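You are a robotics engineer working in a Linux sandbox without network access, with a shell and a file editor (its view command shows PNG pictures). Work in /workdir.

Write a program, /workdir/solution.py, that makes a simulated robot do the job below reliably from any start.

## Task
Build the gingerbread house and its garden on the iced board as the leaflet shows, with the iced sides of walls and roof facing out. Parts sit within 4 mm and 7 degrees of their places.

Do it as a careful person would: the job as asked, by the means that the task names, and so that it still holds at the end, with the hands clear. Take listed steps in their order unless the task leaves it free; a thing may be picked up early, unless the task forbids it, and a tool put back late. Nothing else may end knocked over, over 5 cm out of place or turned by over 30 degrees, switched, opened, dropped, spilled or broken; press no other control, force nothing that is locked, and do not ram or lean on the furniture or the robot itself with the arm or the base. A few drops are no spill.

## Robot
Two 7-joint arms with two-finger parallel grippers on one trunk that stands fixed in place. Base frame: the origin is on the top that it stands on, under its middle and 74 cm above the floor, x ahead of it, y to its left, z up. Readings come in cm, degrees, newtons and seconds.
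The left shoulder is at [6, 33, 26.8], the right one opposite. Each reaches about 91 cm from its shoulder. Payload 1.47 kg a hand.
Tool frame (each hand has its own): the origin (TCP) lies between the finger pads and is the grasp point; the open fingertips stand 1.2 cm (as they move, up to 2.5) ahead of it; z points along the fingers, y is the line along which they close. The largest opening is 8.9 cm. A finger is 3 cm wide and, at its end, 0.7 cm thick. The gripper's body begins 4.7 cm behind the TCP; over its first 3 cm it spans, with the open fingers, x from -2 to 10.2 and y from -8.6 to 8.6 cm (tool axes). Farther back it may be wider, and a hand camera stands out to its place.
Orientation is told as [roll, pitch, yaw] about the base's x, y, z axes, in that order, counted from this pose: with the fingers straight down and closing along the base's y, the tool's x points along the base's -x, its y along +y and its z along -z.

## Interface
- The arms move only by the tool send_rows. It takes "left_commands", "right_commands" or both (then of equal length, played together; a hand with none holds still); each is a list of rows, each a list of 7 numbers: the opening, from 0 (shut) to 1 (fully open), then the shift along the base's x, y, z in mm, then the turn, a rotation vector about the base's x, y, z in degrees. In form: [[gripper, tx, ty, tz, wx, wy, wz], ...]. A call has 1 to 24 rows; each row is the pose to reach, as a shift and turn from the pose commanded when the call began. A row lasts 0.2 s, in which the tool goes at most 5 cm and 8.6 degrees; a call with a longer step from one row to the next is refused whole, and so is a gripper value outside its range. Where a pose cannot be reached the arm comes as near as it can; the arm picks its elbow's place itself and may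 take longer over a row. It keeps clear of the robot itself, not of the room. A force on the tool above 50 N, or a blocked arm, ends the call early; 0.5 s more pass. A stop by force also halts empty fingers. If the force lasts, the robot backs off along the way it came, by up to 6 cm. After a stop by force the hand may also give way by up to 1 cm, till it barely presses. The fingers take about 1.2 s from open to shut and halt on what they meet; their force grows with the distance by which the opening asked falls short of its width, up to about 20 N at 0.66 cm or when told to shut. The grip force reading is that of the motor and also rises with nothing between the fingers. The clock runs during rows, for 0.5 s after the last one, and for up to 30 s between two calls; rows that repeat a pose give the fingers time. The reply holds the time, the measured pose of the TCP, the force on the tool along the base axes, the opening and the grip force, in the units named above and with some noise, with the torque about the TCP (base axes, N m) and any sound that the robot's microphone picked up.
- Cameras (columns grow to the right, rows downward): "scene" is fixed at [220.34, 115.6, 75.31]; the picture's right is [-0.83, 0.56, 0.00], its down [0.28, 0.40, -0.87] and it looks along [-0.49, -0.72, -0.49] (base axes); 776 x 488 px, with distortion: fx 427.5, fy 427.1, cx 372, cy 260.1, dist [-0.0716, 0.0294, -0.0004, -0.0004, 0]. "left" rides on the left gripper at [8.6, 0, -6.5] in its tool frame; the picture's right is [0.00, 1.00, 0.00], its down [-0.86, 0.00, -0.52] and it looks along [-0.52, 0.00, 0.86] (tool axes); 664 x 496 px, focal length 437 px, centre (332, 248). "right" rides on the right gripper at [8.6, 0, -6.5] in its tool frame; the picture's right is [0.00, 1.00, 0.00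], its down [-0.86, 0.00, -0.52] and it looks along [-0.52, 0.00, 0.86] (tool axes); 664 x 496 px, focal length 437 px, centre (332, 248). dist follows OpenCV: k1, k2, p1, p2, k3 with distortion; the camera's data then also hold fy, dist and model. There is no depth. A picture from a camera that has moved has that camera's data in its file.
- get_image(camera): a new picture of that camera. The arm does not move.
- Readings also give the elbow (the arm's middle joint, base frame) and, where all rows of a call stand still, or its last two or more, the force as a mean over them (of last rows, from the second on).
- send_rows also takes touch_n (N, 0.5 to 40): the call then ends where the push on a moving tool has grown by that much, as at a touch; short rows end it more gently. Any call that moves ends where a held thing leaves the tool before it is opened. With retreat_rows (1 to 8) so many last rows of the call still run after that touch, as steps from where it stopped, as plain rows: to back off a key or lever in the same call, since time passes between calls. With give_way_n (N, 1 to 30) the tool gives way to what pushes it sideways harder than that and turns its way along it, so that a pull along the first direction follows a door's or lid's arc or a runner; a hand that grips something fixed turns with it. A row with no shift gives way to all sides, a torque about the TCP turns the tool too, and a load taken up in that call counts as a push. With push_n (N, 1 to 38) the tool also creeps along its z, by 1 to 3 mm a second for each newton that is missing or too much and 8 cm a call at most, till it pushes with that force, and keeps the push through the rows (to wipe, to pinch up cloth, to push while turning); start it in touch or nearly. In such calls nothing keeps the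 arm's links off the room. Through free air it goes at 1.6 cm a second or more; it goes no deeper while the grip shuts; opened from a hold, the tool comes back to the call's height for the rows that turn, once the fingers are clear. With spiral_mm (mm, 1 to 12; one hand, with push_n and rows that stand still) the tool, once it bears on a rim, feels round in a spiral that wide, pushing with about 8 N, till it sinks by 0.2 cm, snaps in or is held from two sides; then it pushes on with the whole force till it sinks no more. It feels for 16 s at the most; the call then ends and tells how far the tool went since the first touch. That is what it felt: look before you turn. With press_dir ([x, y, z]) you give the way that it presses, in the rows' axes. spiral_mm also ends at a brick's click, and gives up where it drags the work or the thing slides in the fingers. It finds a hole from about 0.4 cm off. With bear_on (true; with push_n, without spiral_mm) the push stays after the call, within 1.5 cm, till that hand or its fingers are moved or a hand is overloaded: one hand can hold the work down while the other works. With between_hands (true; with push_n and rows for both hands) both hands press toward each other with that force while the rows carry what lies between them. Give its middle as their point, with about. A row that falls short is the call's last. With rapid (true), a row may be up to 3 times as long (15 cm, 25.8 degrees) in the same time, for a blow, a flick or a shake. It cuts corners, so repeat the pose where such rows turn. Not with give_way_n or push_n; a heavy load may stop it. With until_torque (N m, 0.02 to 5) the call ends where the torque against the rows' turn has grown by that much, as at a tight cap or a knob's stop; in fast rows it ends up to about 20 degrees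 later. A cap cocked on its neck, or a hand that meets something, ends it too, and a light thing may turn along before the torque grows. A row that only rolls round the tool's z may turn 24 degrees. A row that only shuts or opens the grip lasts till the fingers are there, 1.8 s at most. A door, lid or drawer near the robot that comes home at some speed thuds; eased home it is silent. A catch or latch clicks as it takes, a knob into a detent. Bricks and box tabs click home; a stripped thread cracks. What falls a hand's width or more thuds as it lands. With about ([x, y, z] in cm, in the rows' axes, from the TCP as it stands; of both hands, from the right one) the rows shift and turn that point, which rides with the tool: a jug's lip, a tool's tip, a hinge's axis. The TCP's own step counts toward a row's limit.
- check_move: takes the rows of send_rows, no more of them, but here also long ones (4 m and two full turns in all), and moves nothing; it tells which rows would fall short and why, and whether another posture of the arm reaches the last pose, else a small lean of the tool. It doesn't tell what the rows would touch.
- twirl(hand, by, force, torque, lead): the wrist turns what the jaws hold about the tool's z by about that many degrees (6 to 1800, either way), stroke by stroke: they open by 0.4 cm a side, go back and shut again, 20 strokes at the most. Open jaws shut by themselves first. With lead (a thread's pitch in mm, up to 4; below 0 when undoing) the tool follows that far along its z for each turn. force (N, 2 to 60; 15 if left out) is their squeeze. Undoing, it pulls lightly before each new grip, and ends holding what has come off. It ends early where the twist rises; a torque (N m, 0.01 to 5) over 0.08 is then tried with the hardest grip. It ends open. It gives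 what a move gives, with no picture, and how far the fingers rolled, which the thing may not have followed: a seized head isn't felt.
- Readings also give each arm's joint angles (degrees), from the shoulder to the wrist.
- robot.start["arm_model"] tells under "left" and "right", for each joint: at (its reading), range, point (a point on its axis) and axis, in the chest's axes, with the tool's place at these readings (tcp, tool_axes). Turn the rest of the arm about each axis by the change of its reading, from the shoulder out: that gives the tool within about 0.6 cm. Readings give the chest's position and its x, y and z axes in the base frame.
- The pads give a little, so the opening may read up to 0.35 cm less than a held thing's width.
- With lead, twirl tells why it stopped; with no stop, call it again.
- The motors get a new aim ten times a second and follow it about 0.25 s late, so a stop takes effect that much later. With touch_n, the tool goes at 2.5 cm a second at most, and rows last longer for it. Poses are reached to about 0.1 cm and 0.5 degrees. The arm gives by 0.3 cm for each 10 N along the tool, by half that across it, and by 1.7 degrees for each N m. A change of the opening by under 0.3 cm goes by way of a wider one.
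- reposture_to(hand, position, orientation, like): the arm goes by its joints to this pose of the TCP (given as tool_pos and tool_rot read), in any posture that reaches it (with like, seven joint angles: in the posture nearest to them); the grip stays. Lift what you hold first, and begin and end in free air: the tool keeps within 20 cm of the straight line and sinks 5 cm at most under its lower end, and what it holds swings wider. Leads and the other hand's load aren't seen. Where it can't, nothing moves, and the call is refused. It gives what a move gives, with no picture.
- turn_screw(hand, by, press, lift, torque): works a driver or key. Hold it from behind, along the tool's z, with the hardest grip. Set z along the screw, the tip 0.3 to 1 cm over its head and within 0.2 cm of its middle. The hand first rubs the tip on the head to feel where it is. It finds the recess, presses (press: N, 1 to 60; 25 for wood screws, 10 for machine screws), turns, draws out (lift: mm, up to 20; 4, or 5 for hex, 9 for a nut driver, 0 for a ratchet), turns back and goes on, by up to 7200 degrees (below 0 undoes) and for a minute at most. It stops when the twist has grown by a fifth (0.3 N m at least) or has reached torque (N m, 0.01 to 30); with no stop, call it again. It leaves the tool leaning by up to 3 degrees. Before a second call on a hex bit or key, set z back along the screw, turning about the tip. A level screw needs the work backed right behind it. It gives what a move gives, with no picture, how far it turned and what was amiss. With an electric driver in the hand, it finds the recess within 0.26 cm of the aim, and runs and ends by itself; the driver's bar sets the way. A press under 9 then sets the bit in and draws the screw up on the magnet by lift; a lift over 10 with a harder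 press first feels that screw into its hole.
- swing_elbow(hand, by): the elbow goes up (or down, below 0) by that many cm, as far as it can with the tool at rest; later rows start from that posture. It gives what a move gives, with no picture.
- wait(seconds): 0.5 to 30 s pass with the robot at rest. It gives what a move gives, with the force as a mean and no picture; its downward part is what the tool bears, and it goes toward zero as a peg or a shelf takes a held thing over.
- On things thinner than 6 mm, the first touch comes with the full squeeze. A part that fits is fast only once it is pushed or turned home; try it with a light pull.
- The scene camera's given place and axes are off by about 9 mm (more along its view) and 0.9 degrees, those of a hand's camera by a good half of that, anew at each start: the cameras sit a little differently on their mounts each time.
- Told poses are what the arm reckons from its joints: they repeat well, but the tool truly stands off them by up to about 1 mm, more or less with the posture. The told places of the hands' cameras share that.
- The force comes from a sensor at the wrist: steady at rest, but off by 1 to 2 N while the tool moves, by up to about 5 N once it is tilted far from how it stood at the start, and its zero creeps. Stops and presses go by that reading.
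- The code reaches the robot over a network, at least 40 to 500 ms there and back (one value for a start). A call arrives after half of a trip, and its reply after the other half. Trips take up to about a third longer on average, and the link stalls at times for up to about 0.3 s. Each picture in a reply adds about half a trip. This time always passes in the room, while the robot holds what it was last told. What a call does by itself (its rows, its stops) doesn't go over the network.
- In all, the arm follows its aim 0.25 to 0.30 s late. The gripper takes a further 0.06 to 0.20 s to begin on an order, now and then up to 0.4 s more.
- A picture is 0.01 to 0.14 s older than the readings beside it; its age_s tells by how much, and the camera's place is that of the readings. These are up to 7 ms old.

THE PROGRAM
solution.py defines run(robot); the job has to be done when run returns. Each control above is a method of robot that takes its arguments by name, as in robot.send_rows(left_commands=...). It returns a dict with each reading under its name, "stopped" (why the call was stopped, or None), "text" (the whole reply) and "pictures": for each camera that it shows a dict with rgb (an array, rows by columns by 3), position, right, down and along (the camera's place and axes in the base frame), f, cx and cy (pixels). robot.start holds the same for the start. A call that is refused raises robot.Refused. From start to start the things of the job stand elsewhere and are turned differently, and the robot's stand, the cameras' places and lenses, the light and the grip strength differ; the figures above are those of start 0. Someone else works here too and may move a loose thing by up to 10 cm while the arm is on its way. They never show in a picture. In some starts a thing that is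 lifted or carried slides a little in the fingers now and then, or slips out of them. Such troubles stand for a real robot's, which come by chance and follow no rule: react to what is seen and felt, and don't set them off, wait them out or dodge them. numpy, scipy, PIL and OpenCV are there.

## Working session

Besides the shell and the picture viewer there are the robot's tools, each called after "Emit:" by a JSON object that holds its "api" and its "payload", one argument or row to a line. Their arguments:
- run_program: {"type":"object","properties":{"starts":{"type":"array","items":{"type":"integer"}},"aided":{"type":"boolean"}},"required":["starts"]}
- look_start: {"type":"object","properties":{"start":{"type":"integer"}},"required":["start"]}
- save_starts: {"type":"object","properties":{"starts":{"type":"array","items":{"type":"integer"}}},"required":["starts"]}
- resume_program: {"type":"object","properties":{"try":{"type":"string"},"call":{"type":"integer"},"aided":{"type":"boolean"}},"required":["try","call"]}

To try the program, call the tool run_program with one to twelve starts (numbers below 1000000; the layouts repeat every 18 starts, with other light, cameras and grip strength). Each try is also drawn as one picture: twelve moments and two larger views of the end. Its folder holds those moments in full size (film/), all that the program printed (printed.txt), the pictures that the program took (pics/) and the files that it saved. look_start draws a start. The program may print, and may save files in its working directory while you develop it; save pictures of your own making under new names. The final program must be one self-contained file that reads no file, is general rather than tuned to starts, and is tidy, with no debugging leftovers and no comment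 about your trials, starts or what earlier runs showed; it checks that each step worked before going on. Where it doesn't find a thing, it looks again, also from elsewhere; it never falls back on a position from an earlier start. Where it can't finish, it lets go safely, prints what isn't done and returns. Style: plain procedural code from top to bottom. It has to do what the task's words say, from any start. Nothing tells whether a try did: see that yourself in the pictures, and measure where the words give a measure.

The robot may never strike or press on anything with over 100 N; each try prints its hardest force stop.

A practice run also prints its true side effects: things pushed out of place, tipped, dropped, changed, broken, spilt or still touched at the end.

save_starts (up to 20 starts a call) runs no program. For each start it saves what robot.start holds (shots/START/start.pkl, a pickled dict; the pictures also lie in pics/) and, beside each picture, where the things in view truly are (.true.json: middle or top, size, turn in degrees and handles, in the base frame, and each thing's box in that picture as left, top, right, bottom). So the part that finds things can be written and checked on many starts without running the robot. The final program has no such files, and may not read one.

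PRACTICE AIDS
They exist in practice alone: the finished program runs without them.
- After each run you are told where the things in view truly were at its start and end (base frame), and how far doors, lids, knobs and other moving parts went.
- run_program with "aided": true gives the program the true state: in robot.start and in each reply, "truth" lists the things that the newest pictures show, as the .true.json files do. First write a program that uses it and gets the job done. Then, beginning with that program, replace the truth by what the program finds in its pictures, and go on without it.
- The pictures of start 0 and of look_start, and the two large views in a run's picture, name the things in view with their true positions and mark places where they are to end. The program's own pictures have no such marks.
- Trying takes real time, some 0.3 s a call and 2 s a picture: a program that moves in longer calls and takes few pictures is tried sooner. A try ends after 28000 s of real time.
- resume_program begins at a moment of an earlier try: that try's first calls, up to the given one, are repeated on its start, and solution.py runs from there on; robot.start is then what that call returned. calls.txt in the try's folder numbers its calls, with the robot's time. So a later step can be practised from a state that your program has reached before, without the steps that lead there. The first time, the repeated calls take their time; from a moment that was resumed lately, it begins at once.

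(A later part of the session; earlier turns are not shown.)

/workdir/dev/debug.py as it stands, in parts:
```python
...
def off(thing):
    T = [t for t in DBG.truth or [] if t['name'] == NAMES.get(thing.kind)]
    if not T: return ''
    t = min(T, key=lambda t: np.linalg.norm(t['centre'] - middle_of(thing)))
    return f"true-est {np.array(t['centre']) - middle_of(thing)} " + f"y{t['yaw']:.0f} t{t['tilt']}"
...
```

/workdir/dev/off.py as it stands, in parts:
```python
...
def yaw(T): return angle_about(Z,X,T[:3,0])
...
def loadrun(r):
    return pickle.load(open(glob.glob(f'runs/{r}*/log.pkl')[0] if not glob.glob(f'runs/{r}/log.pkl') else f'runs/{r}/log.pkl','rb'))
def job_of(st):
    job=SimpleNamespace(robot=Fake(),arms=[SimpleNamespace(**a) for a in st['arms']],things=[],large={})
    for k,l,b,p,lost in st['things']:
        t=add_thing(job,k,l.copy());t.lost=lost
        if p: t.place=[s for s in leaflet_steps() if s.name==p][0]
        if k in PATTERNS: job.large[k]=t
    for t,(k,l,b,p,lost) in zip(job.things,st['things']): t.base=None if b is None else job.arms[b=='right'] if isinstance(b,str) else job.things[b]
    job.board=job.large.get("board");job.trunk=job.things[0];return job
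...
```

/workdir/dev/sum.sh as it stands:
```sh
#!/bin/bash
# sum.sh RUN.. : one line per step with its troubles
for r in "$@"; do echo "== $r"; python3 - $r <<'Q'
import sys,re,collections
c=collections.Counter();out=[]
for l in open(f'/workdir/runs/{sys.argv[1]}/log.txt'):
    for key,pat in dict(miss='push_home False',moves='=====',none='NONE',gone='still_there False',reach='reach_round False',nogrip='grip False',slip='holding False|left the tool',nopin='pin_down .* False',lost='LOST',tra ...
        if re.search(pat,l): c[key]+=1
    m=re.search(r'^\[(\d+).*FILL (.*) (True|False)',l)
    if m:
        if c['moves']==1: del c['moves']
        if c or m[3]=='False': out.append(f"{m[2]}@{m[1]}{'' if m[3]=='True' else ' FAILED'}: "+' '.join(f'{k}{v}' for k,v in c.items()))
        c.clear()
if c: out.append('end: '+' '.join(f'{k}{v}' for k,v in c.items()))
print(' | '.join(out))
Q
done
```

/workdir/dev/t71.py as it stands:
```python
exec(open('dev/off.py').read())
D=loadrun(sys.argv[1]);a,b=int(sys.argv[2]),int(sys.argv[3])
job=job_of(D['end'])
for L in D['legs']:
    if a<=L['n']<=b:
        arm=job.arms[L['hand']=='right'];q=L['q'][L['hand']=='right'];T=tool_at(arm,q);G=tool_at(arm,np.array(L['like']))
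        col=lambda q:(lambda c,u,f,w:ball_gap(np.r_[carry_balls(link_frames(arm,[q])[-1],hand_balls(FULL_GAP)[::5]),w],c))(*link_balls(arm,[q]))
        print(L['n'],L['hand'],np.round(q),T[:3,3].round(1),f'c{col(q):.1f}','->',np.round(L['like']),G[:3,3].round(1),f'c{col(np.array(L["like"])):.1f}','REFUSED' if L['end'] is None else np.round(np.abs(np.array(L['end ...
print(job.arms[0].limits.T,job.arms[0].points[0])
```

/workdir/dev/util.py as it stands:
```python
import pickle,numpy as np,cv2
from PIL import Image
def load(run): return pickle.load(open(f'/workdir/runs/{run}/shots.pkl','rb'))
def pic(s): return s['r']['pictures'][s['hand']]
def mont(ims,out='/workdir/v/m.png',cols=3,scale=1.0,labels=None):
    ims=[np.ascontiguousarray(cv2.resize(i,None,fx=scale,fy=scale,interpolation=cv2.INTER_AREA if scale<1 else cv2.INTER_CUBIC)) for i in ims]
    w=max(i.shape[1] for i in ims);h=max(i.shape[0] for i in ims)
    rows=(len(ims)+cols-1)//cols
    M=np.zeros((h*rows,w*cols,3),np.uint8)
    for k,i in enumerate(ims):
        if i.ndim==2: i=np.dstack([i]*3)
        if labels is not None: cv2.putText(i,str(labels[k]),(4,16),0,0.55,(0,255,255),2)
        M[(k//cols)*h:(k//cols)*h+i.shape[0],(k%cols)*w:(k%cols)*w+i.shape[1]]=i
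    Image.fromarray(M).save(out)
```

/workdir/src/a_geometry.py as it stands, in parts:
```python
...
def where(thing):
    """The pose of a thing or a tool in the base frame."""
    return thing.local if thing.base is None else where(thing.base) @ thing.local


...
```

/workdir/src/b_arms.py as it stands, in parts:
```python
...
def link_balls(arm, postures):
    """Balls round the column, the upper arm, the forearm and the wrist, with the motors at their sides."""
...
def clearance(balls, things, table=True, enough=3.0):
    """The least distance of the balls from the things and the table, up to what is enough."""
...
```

```bash
cd /workdir && dev/sum.sh 040_start{116,117,110,105,103,106,107,102}; awk '/FILL door/{f=1;next} f{print} /FILL left roof/{exit}' runs/040_start106/log.txt | cut -c1-260 | head -30; grep "  grip " runs/040_start106/log.txt | cut -c1-200
```

```text
== 040_start116
gable with the window@109: off1 | left wall@217: miss7 | door@351: miss1 | left roof@393: off1 | left tree foot@527: recentre1 | left candy cane@791: moves2 refused1 miss3 | right candy cane@911: moves3 refused1 side1 | gumdrop 3@1031: miss1
== 040_start117
left wall@151: off1 | gable with the doorway@272: miss4 | chimney@445: off1 | left candy cane@756: moves2 refused2 | right candy cane@858: moves3 slip3 unput1 miss2 | gumdrop 4@1007: miss1
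== 040_start110
gable with the window@122: off1 | left wall@165: off1 | right wall@200: off1 | door@302: off1 | chimney@432: off1 | right tree foot@534: miss2 | right tree tip@646: off1 | left candy cane@739: moves2 refused1 off1 | right candy cane@850: moves3 off1 | gumdrop 2@923: off1
== 040_start105
left candy cane@654: moves2 | right candy cane@727: moves2 refused1
== 040_start103
chimney@418: nopin1 | left candy cane@689: moves2 | right candy cane@738: moves2 slip3 unput1 | gumdrop 1@771: off1 | gumdrop 3@845: blocked1 leant12
== 040_start106
gable with the window@111: off1 | left wall@194: off1 miss4 | right wall@341: miss11 | gable with the doorway@424: miss3 off2 | left roof@599 FAILED: moves3 slip1 crash1 nogrip1 nopin2 lost2 none2 | left tree foot@643: off1 | right candy cane@923: moves2 refused1 | gumdrop 1@974: moves2 slip3 unput1 travel1 | gumdrop 4@1108: moves2 travel1
== 040_start107
right wall@202: miss1 | door@320: miss1 | chimney@490: moves2 | left candy cane@785: moves2 | right candy cane@849: moves2 | gumdrop 1@894: off1
== 040_start102
gable with the window@111: miss1 | left wall@155: off1 | right wall@191: off1 | left candy cane@687: moves2 | right candy cane@756: moves2 refused1 | gumdrop 3@853: miss1
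[481 766s/1283 p93] next_move ===== left roof left roof right w 0.70 1.00 1.20 2.16 gap 2.10 2.10 hover 2.20
[486 775s/1292 p94]   fit fit_deck house rack [94] 251/311 [ 0.06 -0.01  0.07 -0.02  0.24 -0.47] 
[486 775s/1292 p94]   agree still_there roof [94] 123/127
[494 785s/1304 p94] line_up [2.31]
[500 792s/1313 p94]     stop send_rows right [47.9, -26.84, 7.96] [-1.0, -1.0, 0.7] 0.60 0.10 stopped in row 1 (right hand): the held thing left the tool ['heard: crash']
[519 816s/1339 p94]   grip False calls 30 2.04 2.03 0.10 | 0 0 0 0 0 0 0 0 0 0 0 0
[521 818s/1341 p94] take False 0.10 
[526 825s/1355 p96]   fit fit_deck house rack [95, 96] 479/573 [-0.25 -0.07  0.26  0.03  0.09  0.62] 
[530 833s/1367 p98]   agree find_again roof [97, 98] 3/152
[530 833s/1369 p98]   agree settle roof [97, 98] 31/195
[530 833s/1369 p98] pin_down roof False [ 47.77 -26.64   5.97] [-0.58  0.26 -0.77]  cpu 1.8
[530 833s/1369 p98]   agree track_down roof [97, 98] 25/195
[534 840s/1384 p100]   agree settle roof [97, 98, 99, 100] 0/385
[534 840s/1384 p100] pin_down roof False [ 45.91 -26.44   7.86] [ 0.73 -0.35 -0.59]  cpu 4.0
[567 894s/1464 p114] find roof LOST cpu 7.0
[567 894s/1464 p114] find_again roof False  cpu 16.8
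[567 894s/1464 p114] next_move ===== left roof NONE cpu 16.8
[599 943s/1541 p127] find roof LOST cpu 6.6
[599 943s/1541 p127] find_again roof False  cpu 6.6
[599 943s/1541 p127] next_move ===== left roof NONE cpu 6.6
[599 943s/1541 p127] FILL left roof False
[83 156s/271 p23]   grip True calls 14 0.72 0.64 2.60 | 0 0 2 2
[137 232s/399 p30]   grip True calls 16 0.72 0.63 2.70 | 0 0 0 2 3
[216 360s/605 p45]   grip True calls 15 0.67 0.64 2.00 | 0 0 0 3
[367 583s/975 p74]   grip True calls 16 0.72 0.63 2.90 | 0 0 0 2 3
[455 715s/1197 p87]   grip True calls 21 0.67 0.63 2.80 | 0 0 0 2 2
[519 816s/1339 p94]   grip False calls 30 2.04 2.03 0.10 | 0 0 0 0 0 0 0 0 0 0 0 0
[615 967s/1569 p128]   grip True calls 9 0.60 0.59 2.30 | 0 0 2
[686 1069s/1715 p135]   grip True calls 33 0.60 0.59 1.70 | 0 0 0 0 0 0 0 0 1 0 0 0 0 2
[732 1135s/1823 p142]   grip True calls 16 0.60 0.59 2.20 | 0 0 0(+0.4) 0 0 3
[798 1236s/1973 p149]   grip True calls 27 0.60 0.59 2.80 | 0 0 0 0 0 2 0 0 0 0 2
[828 1289s/2058 p157]   grip True calls 3 0.96 0.51 18.40 | 19
[867 1364s/2225 p165]   grip True calls 3 0.96 0.51 11.00 | 11
[901 1418s/2305 p172]   grip True calls 3 0.96 0.51 19.30 | 19
[933 1464s/2379 p180]   grip True calls 3 1.80 1.62 3.10 | 3
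[953 1496s/2425 p184]   grip True calls 3 1.80 1.62 3.30 | 3
[986 1549s/2513 p192]   grip True calls 3 1.80 1.62 2.90 | 3
[1020 1602s/2594 p200]   grip True calls 3 1.75 1.62 2.90 | 2
[1052 1675s/2745 p208]   grip True calls 5 1.68 1.58 2.90 | 1 2
[1089 1741s/2857 p216]   grip True calls 3 1.80 1.62 4.60 | 4
```

```bash
cd /workdir && sed -n 1,125p src/d_finding.py; grep -n "calibrate\|fit_deck house\|fit_deck board\|push_home True" runs/040_start106/log.txt | awk '!/fit_deck board/ || ++n%7==1' | head -42 | cut -c1-150
```

```text
# ---------------------------------------------------------------- looking

SURVEY_SPOTS = [[(50, -42), (45, -10), (22, -8), (48, 15), (48, 46), (24, 52), (16, 12)],
                [(60, 55), (30, 32), (60, 20), (60, -15), (28, -28), (35, -55)]]
NOWHERE = shift(40, 30, -50)    # the record of a part that has not been found


def arms_by_nearness(job, spot):
    return sorted(job.arms, key=lambda arm: np.linalg.norm(arm.points[0, :2] - spot[:2]))


def look_at(job, arm, spot, distances, slants, worth=lambda eye: 0.0):
    """Takes a picture of a spot from a side that is worth it and easy to reach; None if there is none."""
    options = []
    for (rank, distance), slant, yaw in product(enumerate(distances), slants, range(0, 360, 20)):
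        eye = turn(Z, yaw) @ turn(Y, 31 - slant) @ DOWN @ arm.mount
        eye[:3, 3] = spot - distance * eye[:3, 2]
        cost = rank + abs(slant - slants[0]) / 12 - worth(eye)
        options += [(cost + abs(roll) / 40, eye @ turn(Z, roll) @ inverse(arm.mount))
                    for roll in ((0, 60, -60) if slant > 40 else (0,))]
    reachable = []
    for cost, tool in sorted(options, key=lambda option: option[0]):
        posture = best_posture(job, arm, tool, arm.posture) if len(reachable) < 12 else None
        if posture is not None and moving_clearance(job, arm, [posture]).min() > 1.6:
            effort = awkwardness(arm, posture)[0] / 2 + np.abs(posture - arm.posture).max() / 100
            reachable.append((cost + effort, posture))
    for _, posture in sorted(reachable, key=lambda option: option[0]):
        if travel(job, arm, posture):
            return take_picture(job, arm)
    return None


def look_alone(job, spot, *how):
    """The same with whichever arm can do it, while the other one keeps out of the way."""
    for arm in arms_by_nearness(job, spot):
        make_way_for(job, arm)
        view = look_at(job, arm, spot, *how)
        if view is not None:
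            return view
    return None


def look_anew(job, views):
    return [take_picture(job, view.arm) for view in views]


def look_round(job, spots, slants=(0, 15, 31)):
    views = [look_alone(job, np.r_[spot, 0], (52,), slants) for spot in spots]
    return [view for view in views if view is not None]


def share_in_sight(job, eye, part, hands=()):
    points = carry(where(part), part.shape.facets.points[::6])
    return 1 - hidden(eye, points, [*things_but(job, part), *hands]).mean()


def stands_in_deck(part):
    return getattr(part.base, "kind", None) in DECKS and part.local[2, 2] > 0.95 and part.local[2, 3] < DECK - 0.5


def in_slot(part):
    """Whether a flat part stands in a slot of a rack or of the board, which fixes its pose there."""
    return stands_in_deck(part) and part.shape.high[1] < 0.4


def fit_deck(job, views, deck, leeway=(0.3, 0.3, 0.08, 0.05, 0.05, 0.7), reaches=(8, 5, 3)):
    """Refines the record of the board or of a rack, and tells which share of its edges is in place."""
    riders = [part for part in things_on(job, deck) if in_slot(part) and deck.kind in PACKED]
    return fit(job, views, deck, leeway, reaches, riders).share


def align(job, view, deck):
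    """Corrects where a view was taken from, so that it agrees with the record of the board or of a rack."""
    known = deck.local
    fit_deck(job, [view], deck)
    view.eye, deck.local = known @ inverse(deck.local) @ view.eye, known


def note_large_things(job, views, kinds, strictness=1.0):
    """Records those of the large things that the views show. True if they show all."""
    for kind in kinds:
        pattern, least = PATTERNS[kind][0], PATTERNS[kind][1] * strictness
        score, frame = locate(views, pattern, near=locate(views, pattern)[1])
        if score > least and kind in job.large:
            job.large[kind].local = frame
        elif score > least:
            job.large[kind] = add_thing(job, kind, frame)
            if kind == "leaflet":
                add_thing(job, "room", np.eye(4), job.large[kind])
    for arm in job.arms if "leaflet" in job.large else []:
        arm.swing = free_swing(job, arm)
    return all(kind in job.large for kind in kinds)


def roll_and_look(job, arm, angles):
    return [take_picture(job, arm) for angle in angles if travel(job, arm, np.r_[arm.posture[:6], angle])]


def calibrate_over_board(job, arm, survey_views):
    make_way_for(job, arm)
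    middle, views = middle_of(job.board) * (1, 1, 0), [view for view in survey_views if view.arm is arm]
    for drawn_in, height in product((0, 4, 8, 12), (19, 24)):
        spot = middle + height * Z + drawn_in * unit((arm.points[0] - middle) * (1, 1, 0))
        postures = [best_posture(job, arm, pose(spot) @ turn(Z, yaw) @ DOWN) for yaw in range(0, 360, 90)]
        postures = sorted((q for q in postures if q is not None), key=lambda q: q[6])
        if postures and travel(job, arm, postures[0]):
            views += roll_and_look(job, arm, (-110, 0, 110))
            if calibrate(job, arm, views):
                return True
    return False


def survey(job):
    """Finds the leaflet, the board and the racks, and calibrates the cameras. Gives the views, or None."""
    views = []
    for arm in job.arms:
        glide(job, arm, shift(z=max(0, 35 - where(arm)[2, 3])) @ where(arm), step=4)
        eyes = {roll: tool_at(arm, np.r_[arm.posture[:6], roll]) @ arm.mount for roll in range(-160, 161, 20)}
        views += roll_and_look(job, arm, [max(eyes, key=lambda roll: point_of(inverse(eyes[roll]), 15 * X)[2])])
        glide(job, arm, shift(z=4) @ where(arm) @ turn(Y, -20))
        views.append(take_picture(job, arm))
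        note_cast(arm, views)
    note_large_things(job, views, ["leaflet"])
    for spots, strictness in zip(SURVEY_SPOTS, (1.0, 0.75)):
        views += look_round(job, spots)
6:[36 66s/121 p13] calibrate left True [ 0.42 -0.26  0.94  0.41  0.32  0.25] 
7:[46 86s/149 p16] calibrate right True [ 0.55 -0.05 -0.13 -0.02  0.33 -0.3 ] 
24:[66 135s/240 p23]   fit fit_deck house rack [23] 598/662 [-0.06  0.15 -0.02 -0.12 -0.06 -0.08] 
30:[93 174s/308 p25]   fit fit_deck board [25] 174/176 [ 0.01 -0.03 -0.05  0.05  0.02  0.  ] 
35:[103 187s/330 p25] push_home True [ 0.06  0.03 -0.03]
47:[118 208s/364 p30]   fit fit_deck house rack [30] 160/218 [0.09 0.04 0.04 0.01 0.15 0.2 ] 
53:[146 255s/442 p32]   fit fit_deck board [31] 165/165 [ 0.01  0.14  0.   -0.01  0.03 -0.04] 
76:[180 307s/530 p40]   fit fit_deck board [39] 130/131 [ 0.    0.01  0.03 -0.   -0.02 -0.02] 
81:[184 318s/546 p40] push_home True [ 0.01 -0.   -0.02]
92:[198 337s/574 p45]   fit fit_deck house rack [45] 233/274 [-0.07  0.01 -0.06 -0.08 -0.05  0.08] 
98:[224 374s/634 p47]   fit fit_deck board [46] 190/191 [ 0.    0.16  0.13 -0.02  0.05  0.02] 
121:[261 429s/731 p55]   fit fit_deck board [54] 111/112 [ 0.01 -0.03 -0.   -0.01 -0.01 -0.03] 
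140:[284 465s/794 p61]   fit fit_deck board [61] 190/191 [ 0.01  0.15  0.11 -0.02  0.08  0.04] 
163:[323 521s/892 p69]   fit fit_deck board [68] 110/111 [ 0.03  0.02 -0.   -0.   -0.   -0.  ] 
169:[333 537s/918 p69] push_home True [-0.06  0.02 -0.01]
180:[348 557s/944 p74]   fit fit_deck house rack [74] 448/492 [-0.01 -0.09 -0.03 -0.1  -0.17 -0.27] 
186:[376 603s/1011 p76]   fit fit_deck board [75] 134/134 [-0.05  0.12  0.08 -0.03  0.05  0.15] 
208:[414 658s/1116 p82] push_home True [0.02 0.04 0.03]
209:[416 658s/1118 p84]   fit fit_deck board [83] 80/84 [-0.04  0.13  0.05 -0.01  0.01  0.1 ] 
231:[468 744s/1251 p89] push_home True [-0.01  0.02  0.03]
233:[470 744s/1254 p91]   fit fit_deck board [91] 103/122 [-0.   -0.24  0.05 -0.03 -0.   -0.11] 
242:[486 775s/1292 p94]   fit fit_deck house rack [94] 251/311 [ 0.06 -0.01  0.07 -0.02  0.24 -0.47] 
248:[526 825s/1355 p96]   fit fit_deck house rack [95, 96] 479/573 [-0.25 -0.07  0.26  0.03  0.09  0.62] 
273:[632 997s/1627 p130] push_home True [ 0.03  0.01 -0.07]
279:[643 1012s/1649 p134]   fit fit_deck board [133] 41/41 [-0.02  0.02  0.03  0.    0.   -0.04] 
295:[699 1090s/1759 p137] push_home True [-0.02 -0.    0.01]
301:[707 1100s/1776 p141]   fit fit_deck board [141] 116/127 [-0.08  0.03 -0.15 -0.03 -0.03  0.02] 
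316:[754 1178s/1897 p144] push_home True [0.01 0.05 0.03]
332:[803 1245s/1993 p151]   fit fit_deck board [151] 48/52 [-0.08 -0.02  0.03 -0.    0.    0.05] 
337:[809 1261s/2022 p151] push_home True [ 0.01 -0.05 -0.07]
353:[838 1310s/2108 p159]   fit fit_deck board [158] 69/73 [-0.02 -0.01 -0.02  0.    0.   -0.15] 
357:[846 1322s/2128 p159] push_home True [-0.01  0.04 -0.03]
379:[883 1392s/2271 p167] push_home True [-0.03 -0.04  0.05]
394:[915 1440s/2341 p174] push_home True [ 0.01  0.01 -0.03]
395:[917 1440s/2344 p176]   fit fit_deck board [175] 32/32 [ 0.01  0.05 -0.02 -0.    0.    0.03] 
436:[965 1521s/2471 p186] push_home True [-0.02 -0.03 -0.03]
438:[967 1521s/2474 p188]   fit fit_deck board [188] 66/67 [ 0.11 -0.06 -0.01  0.01 -0.   -0.33] 
457:[1001 1574s/2557 p194] push_home True [ 0.   -0.03  0.03]
462:[1009 1584s/2572 p198]   fit fit_deck board [197] 45/45 [ 0.   -0.01  0.   -0.    0.    0.  ] 
478:[1030 1619s/2626 p202] push_home True [ 0.05 -0.01  0.02]
484:[1038 1628s/2646 p206]   fit fit_deck board [206] 57/63 [-0.08 -0.01 -0.08 -0.01 -0.01  0.03] 
499:[1068 1709s/2810 p210] push_home True [-0.02 -0.02  0.16]
```

```bash
cd /workdir && awk '/FILL gumdrop 2/{f=1;next} f{print} /FILL gumdrop 3/{exit}' runs/040_start103/log.txt | cut -c1-330 | head -14; grep "travel FAILED" -B2 -A2 runs/040_start106/log.txt | cut -c1-200
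```

```text
[808 1371s/2133 p154] next_move ===== gumdrop 3 gumdrop 3 left w 1.80 0.00 1.20 2.14 gap 3.20 2.30 hover 2.20 cpu 2.0
[812 1378s/2142 p155]   fit fit_deck garden rack [155] 181/181 [-0.01 -0.02 -0.01 -0.01 -0.02 -0.03] 
[812 1378s/2142 p155]   fit still_there purple gumdrop [155] 39/39 [-0.02 -0.01 -0.   -0.    0.    0.  ] 
[816 1385s/2151 p156]   agree reach_round purple gumdrop [156] 43/44
[821 1392s/2161 p156]   grip True calls 5 1.71 1.58 4.10 | 1 4
[822 1395s/2165 p156] take True 4.30 
[826 1407s/2189 p156]     stop reposture_to right [60.3, -22.53, 16.22] [0.8, 0.6, 0.2] 2.01 0.00 stopped (right hand): the arm was blocked (upper arm on something outside) ['the right upper arm leant on something, up to 53 N']
[828 1407s/2192 p158]   fit fit_deck board [158] 34/34 [ 0.03  0.01 -0.    0.   -0.   -0.  ] 
[828 1407s/2192 p158]   fit fit_deck board [157] 73/73 [ 0.01 -0.02 -0.05 -0.01 -0.01 -0.01] 
[828 1407s/2193 p158]   hold [158, 157] 17/21 12/13 [ 0.12 -0.06  0.14] 
[829 1409s/2195 p158]     stop send_rows left [48.77, -12.6, 6.63] [-0.1, 0.4, -0.6] 1.71 4.50 None ['the right upper arm leant on something, up to 41 N']
[830 1410s/2197 p158]     stop send_rows left [48.78, -12.55, 6.08] [-0.3, 0.2, -0.6] 1.71 4.10 None ['the right upper arm leant on something, up to 38 N']
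[831 1411s/2198 p158]     stop send_rows left [48.79, -12.52, 5.86] [-0.6, 0.4, -0.4] 1.71 4.20 None ['the right upper arm leant on something, up to 38 N']
[832 1412s/2199 p158]     stop send_rows left [48.78, -12.62, 5.8] [-0.6, 0.2, -0.5] 1.71 4.50 None ['the right upper arm leant on something, up to 37 N']
[938 1470s/2387 p180] put False 
[939 1472s/2389 p180]     stop reposture_to left [53.55, 22.95, 11.78] [1.1, -0.5, 0.1] 1.63 0.10 stopped (left hand): the held thing left the tool 
[939 1472s/2389 p180] travel FAILED left [ 12.5  11.4  -0.5 122.2  -0.1  46.6  12.1] [  4.39   8.12   7.62 120.12  -3.21  46.    14.  ]
[943 1477s/2399 p182]   agree settle orange gumdrop [181, 182] 91/92
[943 1477s/2399 p182]   fit settle orange gumdrop [181, 182] 16/75 [-0.31 -0.07  0.    0.   -0.   -1.32] 
--
[1052 1675s/2745 p208]   grip True calls 5 1.68 1.58 2.90 | 1 2
[1053 1677s/2749 p208] take True 2.50 
[1055 1681s/2769 p208] travel FAILED right [-27.6 -32.   -7.1 119.6  -3.7  92.3  56. ] [  -4.38   57.92   80.93  124.82 -125.57   67.33    2.  ] cpu 6.5
[1063 1703s/2801 p210]   fit fit_deck garden rack [210] 50/50 [ 0.01  0.    0.    0.   -0.   -0.07] 
[1063 1703s/2801 p210]   fit fit_deck garden rack [209] 217/230 [-0.03 -0.13 -0.23 -0.09 -0.04  0.05] 
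```

```bash
cd /workdir && export OMP_NUM_THREADS=1; python3 dev/t71.py 040_start103 820 850; sed -n 125,150p src/d_finding.py; cat > dev/t75.py <<'P'
exec(open('dev/off.py').read())
D=loadrun('040_start103');job=job_of(D['end']);arm=job.arms[1]
print('swing',[a.swing for a in job.arms],'leaflet',where(job.large['leaflet'])[:3,3],yaw(where(job.large['leaflet'])))
L=[l for l in D['legs'] if l['n']==826][0]
for q in (L['q'][1],L['end'],L['like']):
    B=link_balls(arm,[q]);print(np.round(q),'elbow',B[1][11,:3],'elbow motor',B[1][17,:3],'sh motor',B[1][5,:3])
    print('   ',[(t.kind,round(float(clearance(B[1],[t],table=False,enough=30)),1)) for t in job.things if t.kind in('trunk','room','leaflet','clutter')])
P
python3 dev/t75.py; grep -l "leant" runs/*/log.txt; ls runs/040_start103/film
```

```text
823 left [  5.   7.  -2. 128.   1.  45.  32.] [51.9 30.5 11.6] c27.6 -> [ 43.  33.   5.  81.  -3.  66. 114.] [ 48.8 -12.5  17. ] c44.8 1.0
824 left [ 44.  33.   4.  81.  -2.  66. 114.] [ 48.7 -12.5  17. ] c44.7 -> [ 44.  38.   4.  86.  -3.  57. 114.] [ 48.8 -12.5   9.7] c43.4 0.0
825 right [ 37. -53. -40. 117. -32. 106.  91.] [ 30.  -52.   38.8] c21.7 -> [  3.   1.   9.  93. -24. 100.  75.] [ 49.3 -34.6  37.4] c33.3 5.0
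826 right [  8.   2.   4.  93. -24. 100.  75.] [ 49.3 -34.6  37.5] c33.3 -> [-31.  56.  57.  69. -16.  94.  60.] [ 60.6 -22.5  16. ] c44.1 4.0
843 right [-28.  53.  53.  70. -13.  94.  59.] [ 60.3 -22.4  16.4] c43.8 -> [-18.  -2.  30.  93. -23. 101.  76.] [ 48.1 -34.1  39.8] c32.7 2.0
844 right [-19.  -2.  31.  93. -23. 101.  76.] [ 48.1 -34.1  39.8] c32.7 -> [ 11. -29.  -4. 105. -29. 105.  85.] [ 35.7 -42.6  48.9] c26.9 0.0
845 right [ 12. -29.  -5. 105. -29. 105.  85.] [ 35.6 -42.6  48.9] c26.9 -> [ 42. -56. -40. 116. -35. 109.  94.] [ 30.  -52.   38.8] c21.7 5.0
846 left [ 44.  36.   3.  85.  -1.  59. 113.] [ 48.8 -12.5  11.9] c43.6 -> [ 46.  33.   1.  81.   0.  66. 112.] [ 48.8 -12.5  17. ] c44.7 2.0
847 left [ 44.  33.   3.  81.  -1.  66. 113.] [ 48.7 -12.5  17. ] c44.7 -> [  1.   7.  -6. 128.   1.  45.  -6.] [51.9 36.5 11.7] c27.6 0.0
[[-175. -116. -175.   -3. -175.  -95. -175.]
 [ 175.  118.  175.  181.  175.  178.  175.]] [ 6.   33.02 26.8 ]
        views += look_round(job, spots)
        if note_large_things(job, views, PATTERNS, strictness):
            break
    if not all(kind in job.large for kind in DECKS):
        return None
    job.board = job.large["board"]
    if not all(calibrate_over_board(job, arm, views) for arm in job.arms):
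        return None
    for view in views:
        view.eye = view.told @ view.arm.mount_error
    note_large_things(job, views, ["leaflet"])
    for kind, parts in PACKED.items():
        rack = job.large[kind]
        for part, *spot in parts:
            add_thing(job, part, pose(spot), rack)
        fit(job, views, rack, (1.5, 1.5, 0.02, 0.01, 0.01, 3), (14, 8, 5, 3), things_on(job, rack))
    add_thing(job, "clutter", where(job.large["house rack"]))
    for view in views:
        note_background(job, view)
    return views


# ---------------------------------------------------------------- finding loose parts

SIDES_UP = [np.eye(4), turn(X, 90), turn(X, -90), turn(Y, 90), turn(Y, -90), turn(X, 180)]

swing [-165, 25] leaflet [26.8 -4.4  0. ] 86.0
[  8.   2.   4.  93. -24. 100.  75.] elbow [ 11.93 -31.82  55.95] elbow motor [ 13.33 -38.68  55.94] sh motor [  5.3  -26.31  34.8 ]
    [('trunk', 15.3), ('leaflet', 2.1), ('room', 17.1), ('clutter', 19.9)]
[-28.  53.  53.  70. -14.  94.  59.] elbow [ 30.2  -41.39  41.94] elbow motor [ 31.12 -46.72  37.5 ] sh motor [ 14.79 -30.14  31.63]
    [('trunk', 16.0), ('leaflet', 1.4), ('room', 18.2), ('clutter', 15.7)]
[-31.  56.  57.  69. -16.  94.  60.] elbow [ 30.45 -42.47  40.85] elbow motor [ 31.31 -47.44  36.  ] sh motor [ 15.11 -30.62  31.28]
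    [('trunk', 16.0), ('leaflet', 1.7), ('room', 18.2), ('clutter', 14.8)]
runs/032_start27/log.txt
runs/033_start60/log.txt
runs/037_start74/log.txt
runs/040_start103/log.txt
00_0s.png
01_42s.png
02_127s.png
03_179s.png
04_248s.png
05_350s.png
06_542s.png
07_744s.png
08_917s.png
09_1070s.png
10_1325s.png
11_1508s.png
```

View /workdir/runs/040_start103/film.png

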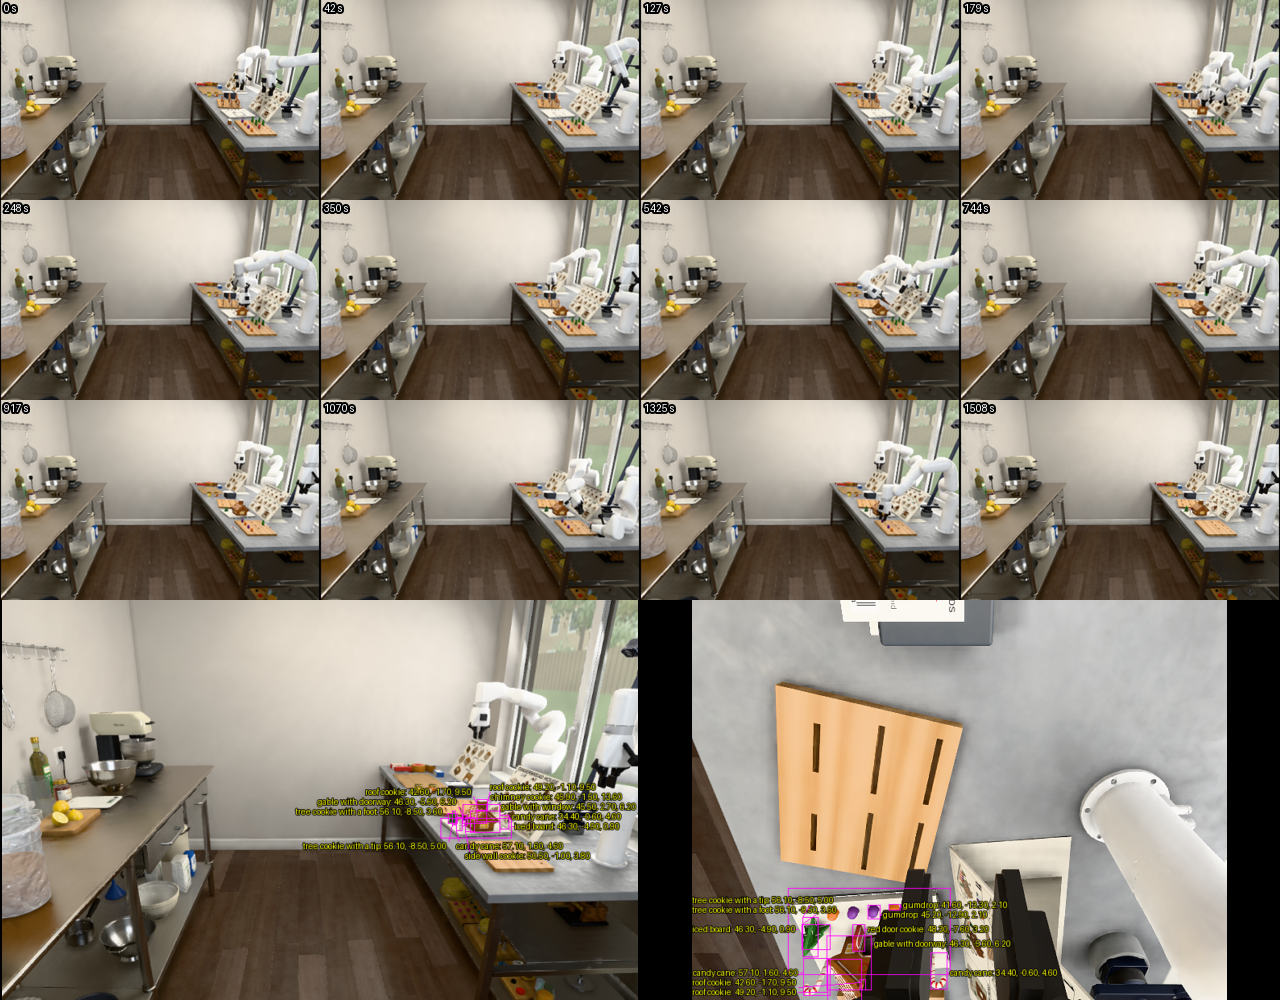

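```bash
cd /workdir && export OMP_NUM_THREADS=1; for r in 032_start27 033_start60 037_start74; do grep -m2 "leant" runs/$r/log.txt | cut -c1-260; grep -c leant runs/$r/log.txt; done; cat > dev/t76.py <<'P'
exec(open('dev/off.py').read())
rows=[]
for f in sorted(glob.glob('runs/03[23679]_start*/log.pkl')+glob.glob('runs/040_start*/log.pkl')):
    r=f.split('/')[1];D=loadrun(r)
    job=job_of(D['end']);seen=set();lf=job.large['leaflet']
    for L in D['legs']:
        if L['end'] is None: continue
        arm=job.arms[L['hand']=='right'];q=np.array(L['end']);bl='blocked' in str(L.get('stopped'))
        key=(L['hand'],tuple(np.round(q[:2]/8)),bl)
        if key in seen: continue
        seen.add(key);B=link_balls(arm,[q])[1]
        if clearance(B[2:],[lf],table=False,enough=4)<2.9 or bl:
            c=[clearance(b[None],[lf],table=False,enough=9) for b in B[:7]]
            rows.append((min(c[2:]),r,L['n'],L['hand'],np.round(q[:3]),np.round(c,1),arm.swing,'BLOCKED'*bl))
    print(r,int(r.split('t')[-1])%18,[a.swing for a in job.arms],where(lf)[:2,3].round(1),round(yaw(where(lf))),end=' | ') if max(a.swing for a in job.arms)>-100 else 0
print()
rows.sort(key=lambda x:x[0])
for x in rows[:36]: print(*x[1:])
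print(len(rows),[x for x in rows[36:] if x[-1]])
P
python3 dev/t76.py
```

```text
[610 881s/1854 p117]     stop reposture_to right [59.98, -0.18, 17.39] [-1.5, -0.2, -0.3] 1.15 0.00 None ['the right upper arm leant on something, up to 15 N']
[613 883s/1860 p119]     stop send_rows left [48.11, 9.84, 7.85] [0.2, -0.1, 0.1] 0.61 1.90 None ['the right upper arm leant on something, up to 12 N']
11
[45 85s/138 p13]     stop reposture_to left [30.08, 51.89, 38.71] [0.6, -0.5, -0.3] 8.88 0.00 None ['the left upper arm leant on something, up to 43 N']
[46 88s/142 p13]     stop reposture_to right [55.86, -33.06, 39.44] [-0.1, 0.5, 0.5] 8.88 0.10 None ['the left upper arm leant on something, up to 41 N']
13
[905 1562s/2376 p192]     stop send_rows left [27.51, 39.78, 5.84] [-0.3, 0.7, 0.9] 0.96 10.50 stopped in row 5 (left hand): the arm was blocked ['the left forearm leant on something, up to 24 N']
1
032_start18 0 [20, -165] [25.2  3.2] 88 | 032_start19 1 [-165, 0] [28.8 -2. ] 88 | 032_start22 4 [15, -165] [27.2  3.2] 92 | 032_start23 5 [-165, 15] [27.2 -2.4] 88 | 032_start27 9 [-165, 10] [27.6 -2. ] 88 | 032_start31 13 [-165, 20] [26.8 -4.8] 88 | 032_start39 3 [-165, 5] [27.2 -4.8] 92 | 032_start44 8 [-165, 10] [ 31.2 -21.6] 132 | 033_start56 2 [-165, -5] [27.6 -1.6] 94 | 033_start60 6 [-35, -165] [32.8 28.4] 94 | 033_start61 7 [-165, -10] [28.  -2.8] 94 | 033_start64 10 [-165, -5] [28.8 -1.6] 90 | 033_start65 11 [10, -165] [26.4  0.8] 88 | 033_start68 14 [-165, -5] [29.2 -4.4] 90 | 033_start69 15 [0, -165] [26.8  2. ] 86 | 033_start71 17 [-165, 25] [26.8 -3.6] 86 | 036_start72 0 [20, -165] [26.   3.6] 90 | 036_start75 3 [-165, 5] [27.2 -4.4] 92 | 036_start77 5 [-165, 10] [27.2 -2.8] 90 | 036_start78 6 [-35, -165] [32.8 28.4] 94 | 036_start80 8 [-165, 10] [ 31.2 -21.6] 132 | 036_start81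 9 [-165, 15] [27.6 -2.8] 88 | 036_start85 13 [-165, 25] [26.8 -4.8] 86 | 036_start88 16 [-5, -165] [26.4  0. ] 84 | 037_start73 1 [-165, 15] [28.  -2.8] 86 | 037_start74 2 [-165, -10] [27.6 -1.6] 96 | 037_start76 4 [20, -165] [27.2  3.2] 94 | 037_start79 7 [-165, -5] [27.6 -2.8] 94 | 037_start82 10 [-165, -5] [28.4 -1.2] 90 | 037_start84 12 [-165, 20] [26.8 -2.4] 86 | 037_start86 14 [-165, -5] [29.2 -4.4] 90 | 037_start87 15 [10, -165] [26.8  2. ] 88 | 039_start101 11 [5, -165] [26.8  0.8] 88 | 039_start104 14 [-165, -5] [29.2 -4.4] 90 | 039_start90 0 [20, -165] [26.   3.6] 90 | 039_start92 2 [-165, -10] [27.6 -1.6] 96 | 039_start96 6 [-35, -165] [32.8 28.4] 94 | 039_start97 7 [-165, -5] [27.6 -2.8] 94 | 039_start98 8 [-165, 10] [ 31.2 -21.6] 132 | 039_start99 9 [-165, 15] [27.6 -2.8] 88 | 040_start102 12 [-165, 20] [26.4 -2.4] 86 | 040_start103 13 [-165, 25] [26.8 -4.4] 86 | 040_start105 15 [5, -165] [27.2  2. ] 88 | 040_start106 16 [-5, -165] [26.4 -0.4] 84 | 040_start107 17 [-165, 30] [26.4 -4. ] 86 | 040_start110 2 [-165, -10] [27.6 -1.6] 96 | 040_start116 8 [-165, 10] [ 31.2 -21.6] 132 | 040_start117 9 [-165, 15] [27.6 -2.8] 88 | 
032_start27 610 right [17. 53.  8.] [ 5.3  3.6  1.9  1.1  0.2 -0.2  4.4] 10 
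032_start22 281 left [18. 43. -3.] [4.3 2.7 1.6 1.  0.4 1.1 4.7] 15 
032_start19 416 right [10. 49. 27.] [6.2 4.5 2.8 2.  1.2 0.5 5.6] 0 
032_start19 516 right [20. 53.  3.] [6.2 4.5 2.8 1.9 1.1 0.6 4.2] 0 
033_start60 791 left [-69.  49.  28.] [5.3 3.6 1.8 1.1 0.7 0.7 4.9] -35 
032_start22 61 left [-55. -42.  23.] [4.3 2.8 1.7 1.2 0.7 1.4 6.3] 15 
032_start27 388 right [18. 46.  4.] [5.3 3.7 2.3 1.6 1.  0.8 5.2] 10 
032_start27 432 right [ 11.  42. -11.] [5.3 3.7 2.4 1.8 1.2 0.9 6.2] 10 
033_start56 49 left [-65. -63.  27.] [9.  7.6 5.7 3.8 1.9 0.9 6. ] -165 
032_start23 485 right [16. 41.  4.] [4.8 3.2 2.1 1.5 1.  1.1 5.6] 15 
032_start18 312 left [ 22.  33. -23.] [3.3 1.9 1.3 1.  1.3 2.3 4.7] 20 
033_start65 347 left [12. 43. -2.] [5.9 4.2 2.7 2.1 1.4 1.  6.2] 10 
032_start31 441 right [20. 29.  8.] [2.9 1.6 1.2 1.  1.5 2.6 4.9] 20 
032_start44 128 right [ 13.  46. -17.] [5.2 3.6 1.9 1.4 1.  1.1 3.3] 10 
032_start18 58 left [-19.  31.  -7.] [3.3 1.7 1.  1.  1.3 1.6 7.5] 20 
033_start71 913 right [-9. 44. 14.] [4.3 3.  1.8 1.1 1.1 1.2 6.8] 25 
032_start31 652 right [ 22.  29. -14.] [2.9 1.7 1.3 1.1 1.7 2.8 4.8] 20 
032_start31 440 right [20. 28.  8.] [2.9 1.7 1.3 1.1 1.7 2.8 5.1] 20 
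040_start105 363 left [  5.  41. -45.] [5.5 3.9 2.5 1.8 1.2 1.2 6.1] 5 
036_start85 339 right [ 50.  45. -47.] [3.1 1.7 1.3 1.2 1.6 2.7 1.7] 25 
036_start72 705 left [-25.  27.   6.] [3.3 2.  1.2 1.4 1.8 2.2 8. ] 20 
039_start90 690 left [-26.  27.   6.] [3.3 2.  1.2 1.5 1.9 2.2 8. ] 20 
033_start69 364 left [ -0.  37. -38.] [5.4 3.8 2.5 1.9 1.3 1.5 6.3] 0 
033_start71 313 right [ 26.  33. -14.] [4.3 2.7 1.7 1.5 1.3 2.3 5.3] 25 
032_start19 471 right [ 3. 40.  5.] [6.2 4.6 3.1 2.5 1.8 1.3 7. ] 0 
033_start56 382 left [-58. -60.  32.] [9.  7.6 5.7 3.8 2.1 1.3 7.1] -165 
033_start69 96 left [11. 39.  4.] [5.4 3.8 2.5 1.9 1.4 2.1 5.3] 0 
040_start103 826 right [-28.  53.  53.] [3.5 2.8 2.1 1.4 2.  3.1 7.3] 25 BLOCKED
032_start19 432 right [-5. 46. -3.] [6.2 4.5 2.8 2.  1.5 1.4 7.2] 0 
040_start107 668 right [54. 47. 11.] [3.9 2.2 1.5 1.5 1.4 2.5 1.5] 30 
037_start76 782 left [39. 44.  6.] [4.7 3.  2.  1.7 1.4 2.  3.3] 20 
032_start44 1062 right [11. 41.  0.] [5.2 3.6 2.  1.7 1.4 1.7 4.1] 10 
036_start85 338 right [ 51.  42. -49.] [3.1 1.8 1.4 1.4 1.8 3.  2. ] 25 
040_start103 315 right [ 51.  45. -47.] [3.5 2.  1.5 1.5 1.7 2.8 1.7] 25 
032_start31 488 right [25. 26. -7.] [2.9 1.8 1.5 1.5 2.1 3.4 4.9] 20 
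033_start61 520 right [ 2. 39. -1.] [5.6 4.  2.6 2.  1.5 2.  5.4] -10 
351 [(np.float64(8.921703272093453), '033_start60', 65, 'left', array([ 37., -51., -40.]), array([5.3, 7.1, 8.9, 9. , 9. , 9. , 9. ]), -35, 'BLOCKED'), (np.float64(8.969273703825987), '033_start60', 160, 'left', array([ 37., -53., -40.]), array([5.3, 7.1, 9. , 9. , 9. , 9. , 9. ]), -35, 'BLOCKED')]
```

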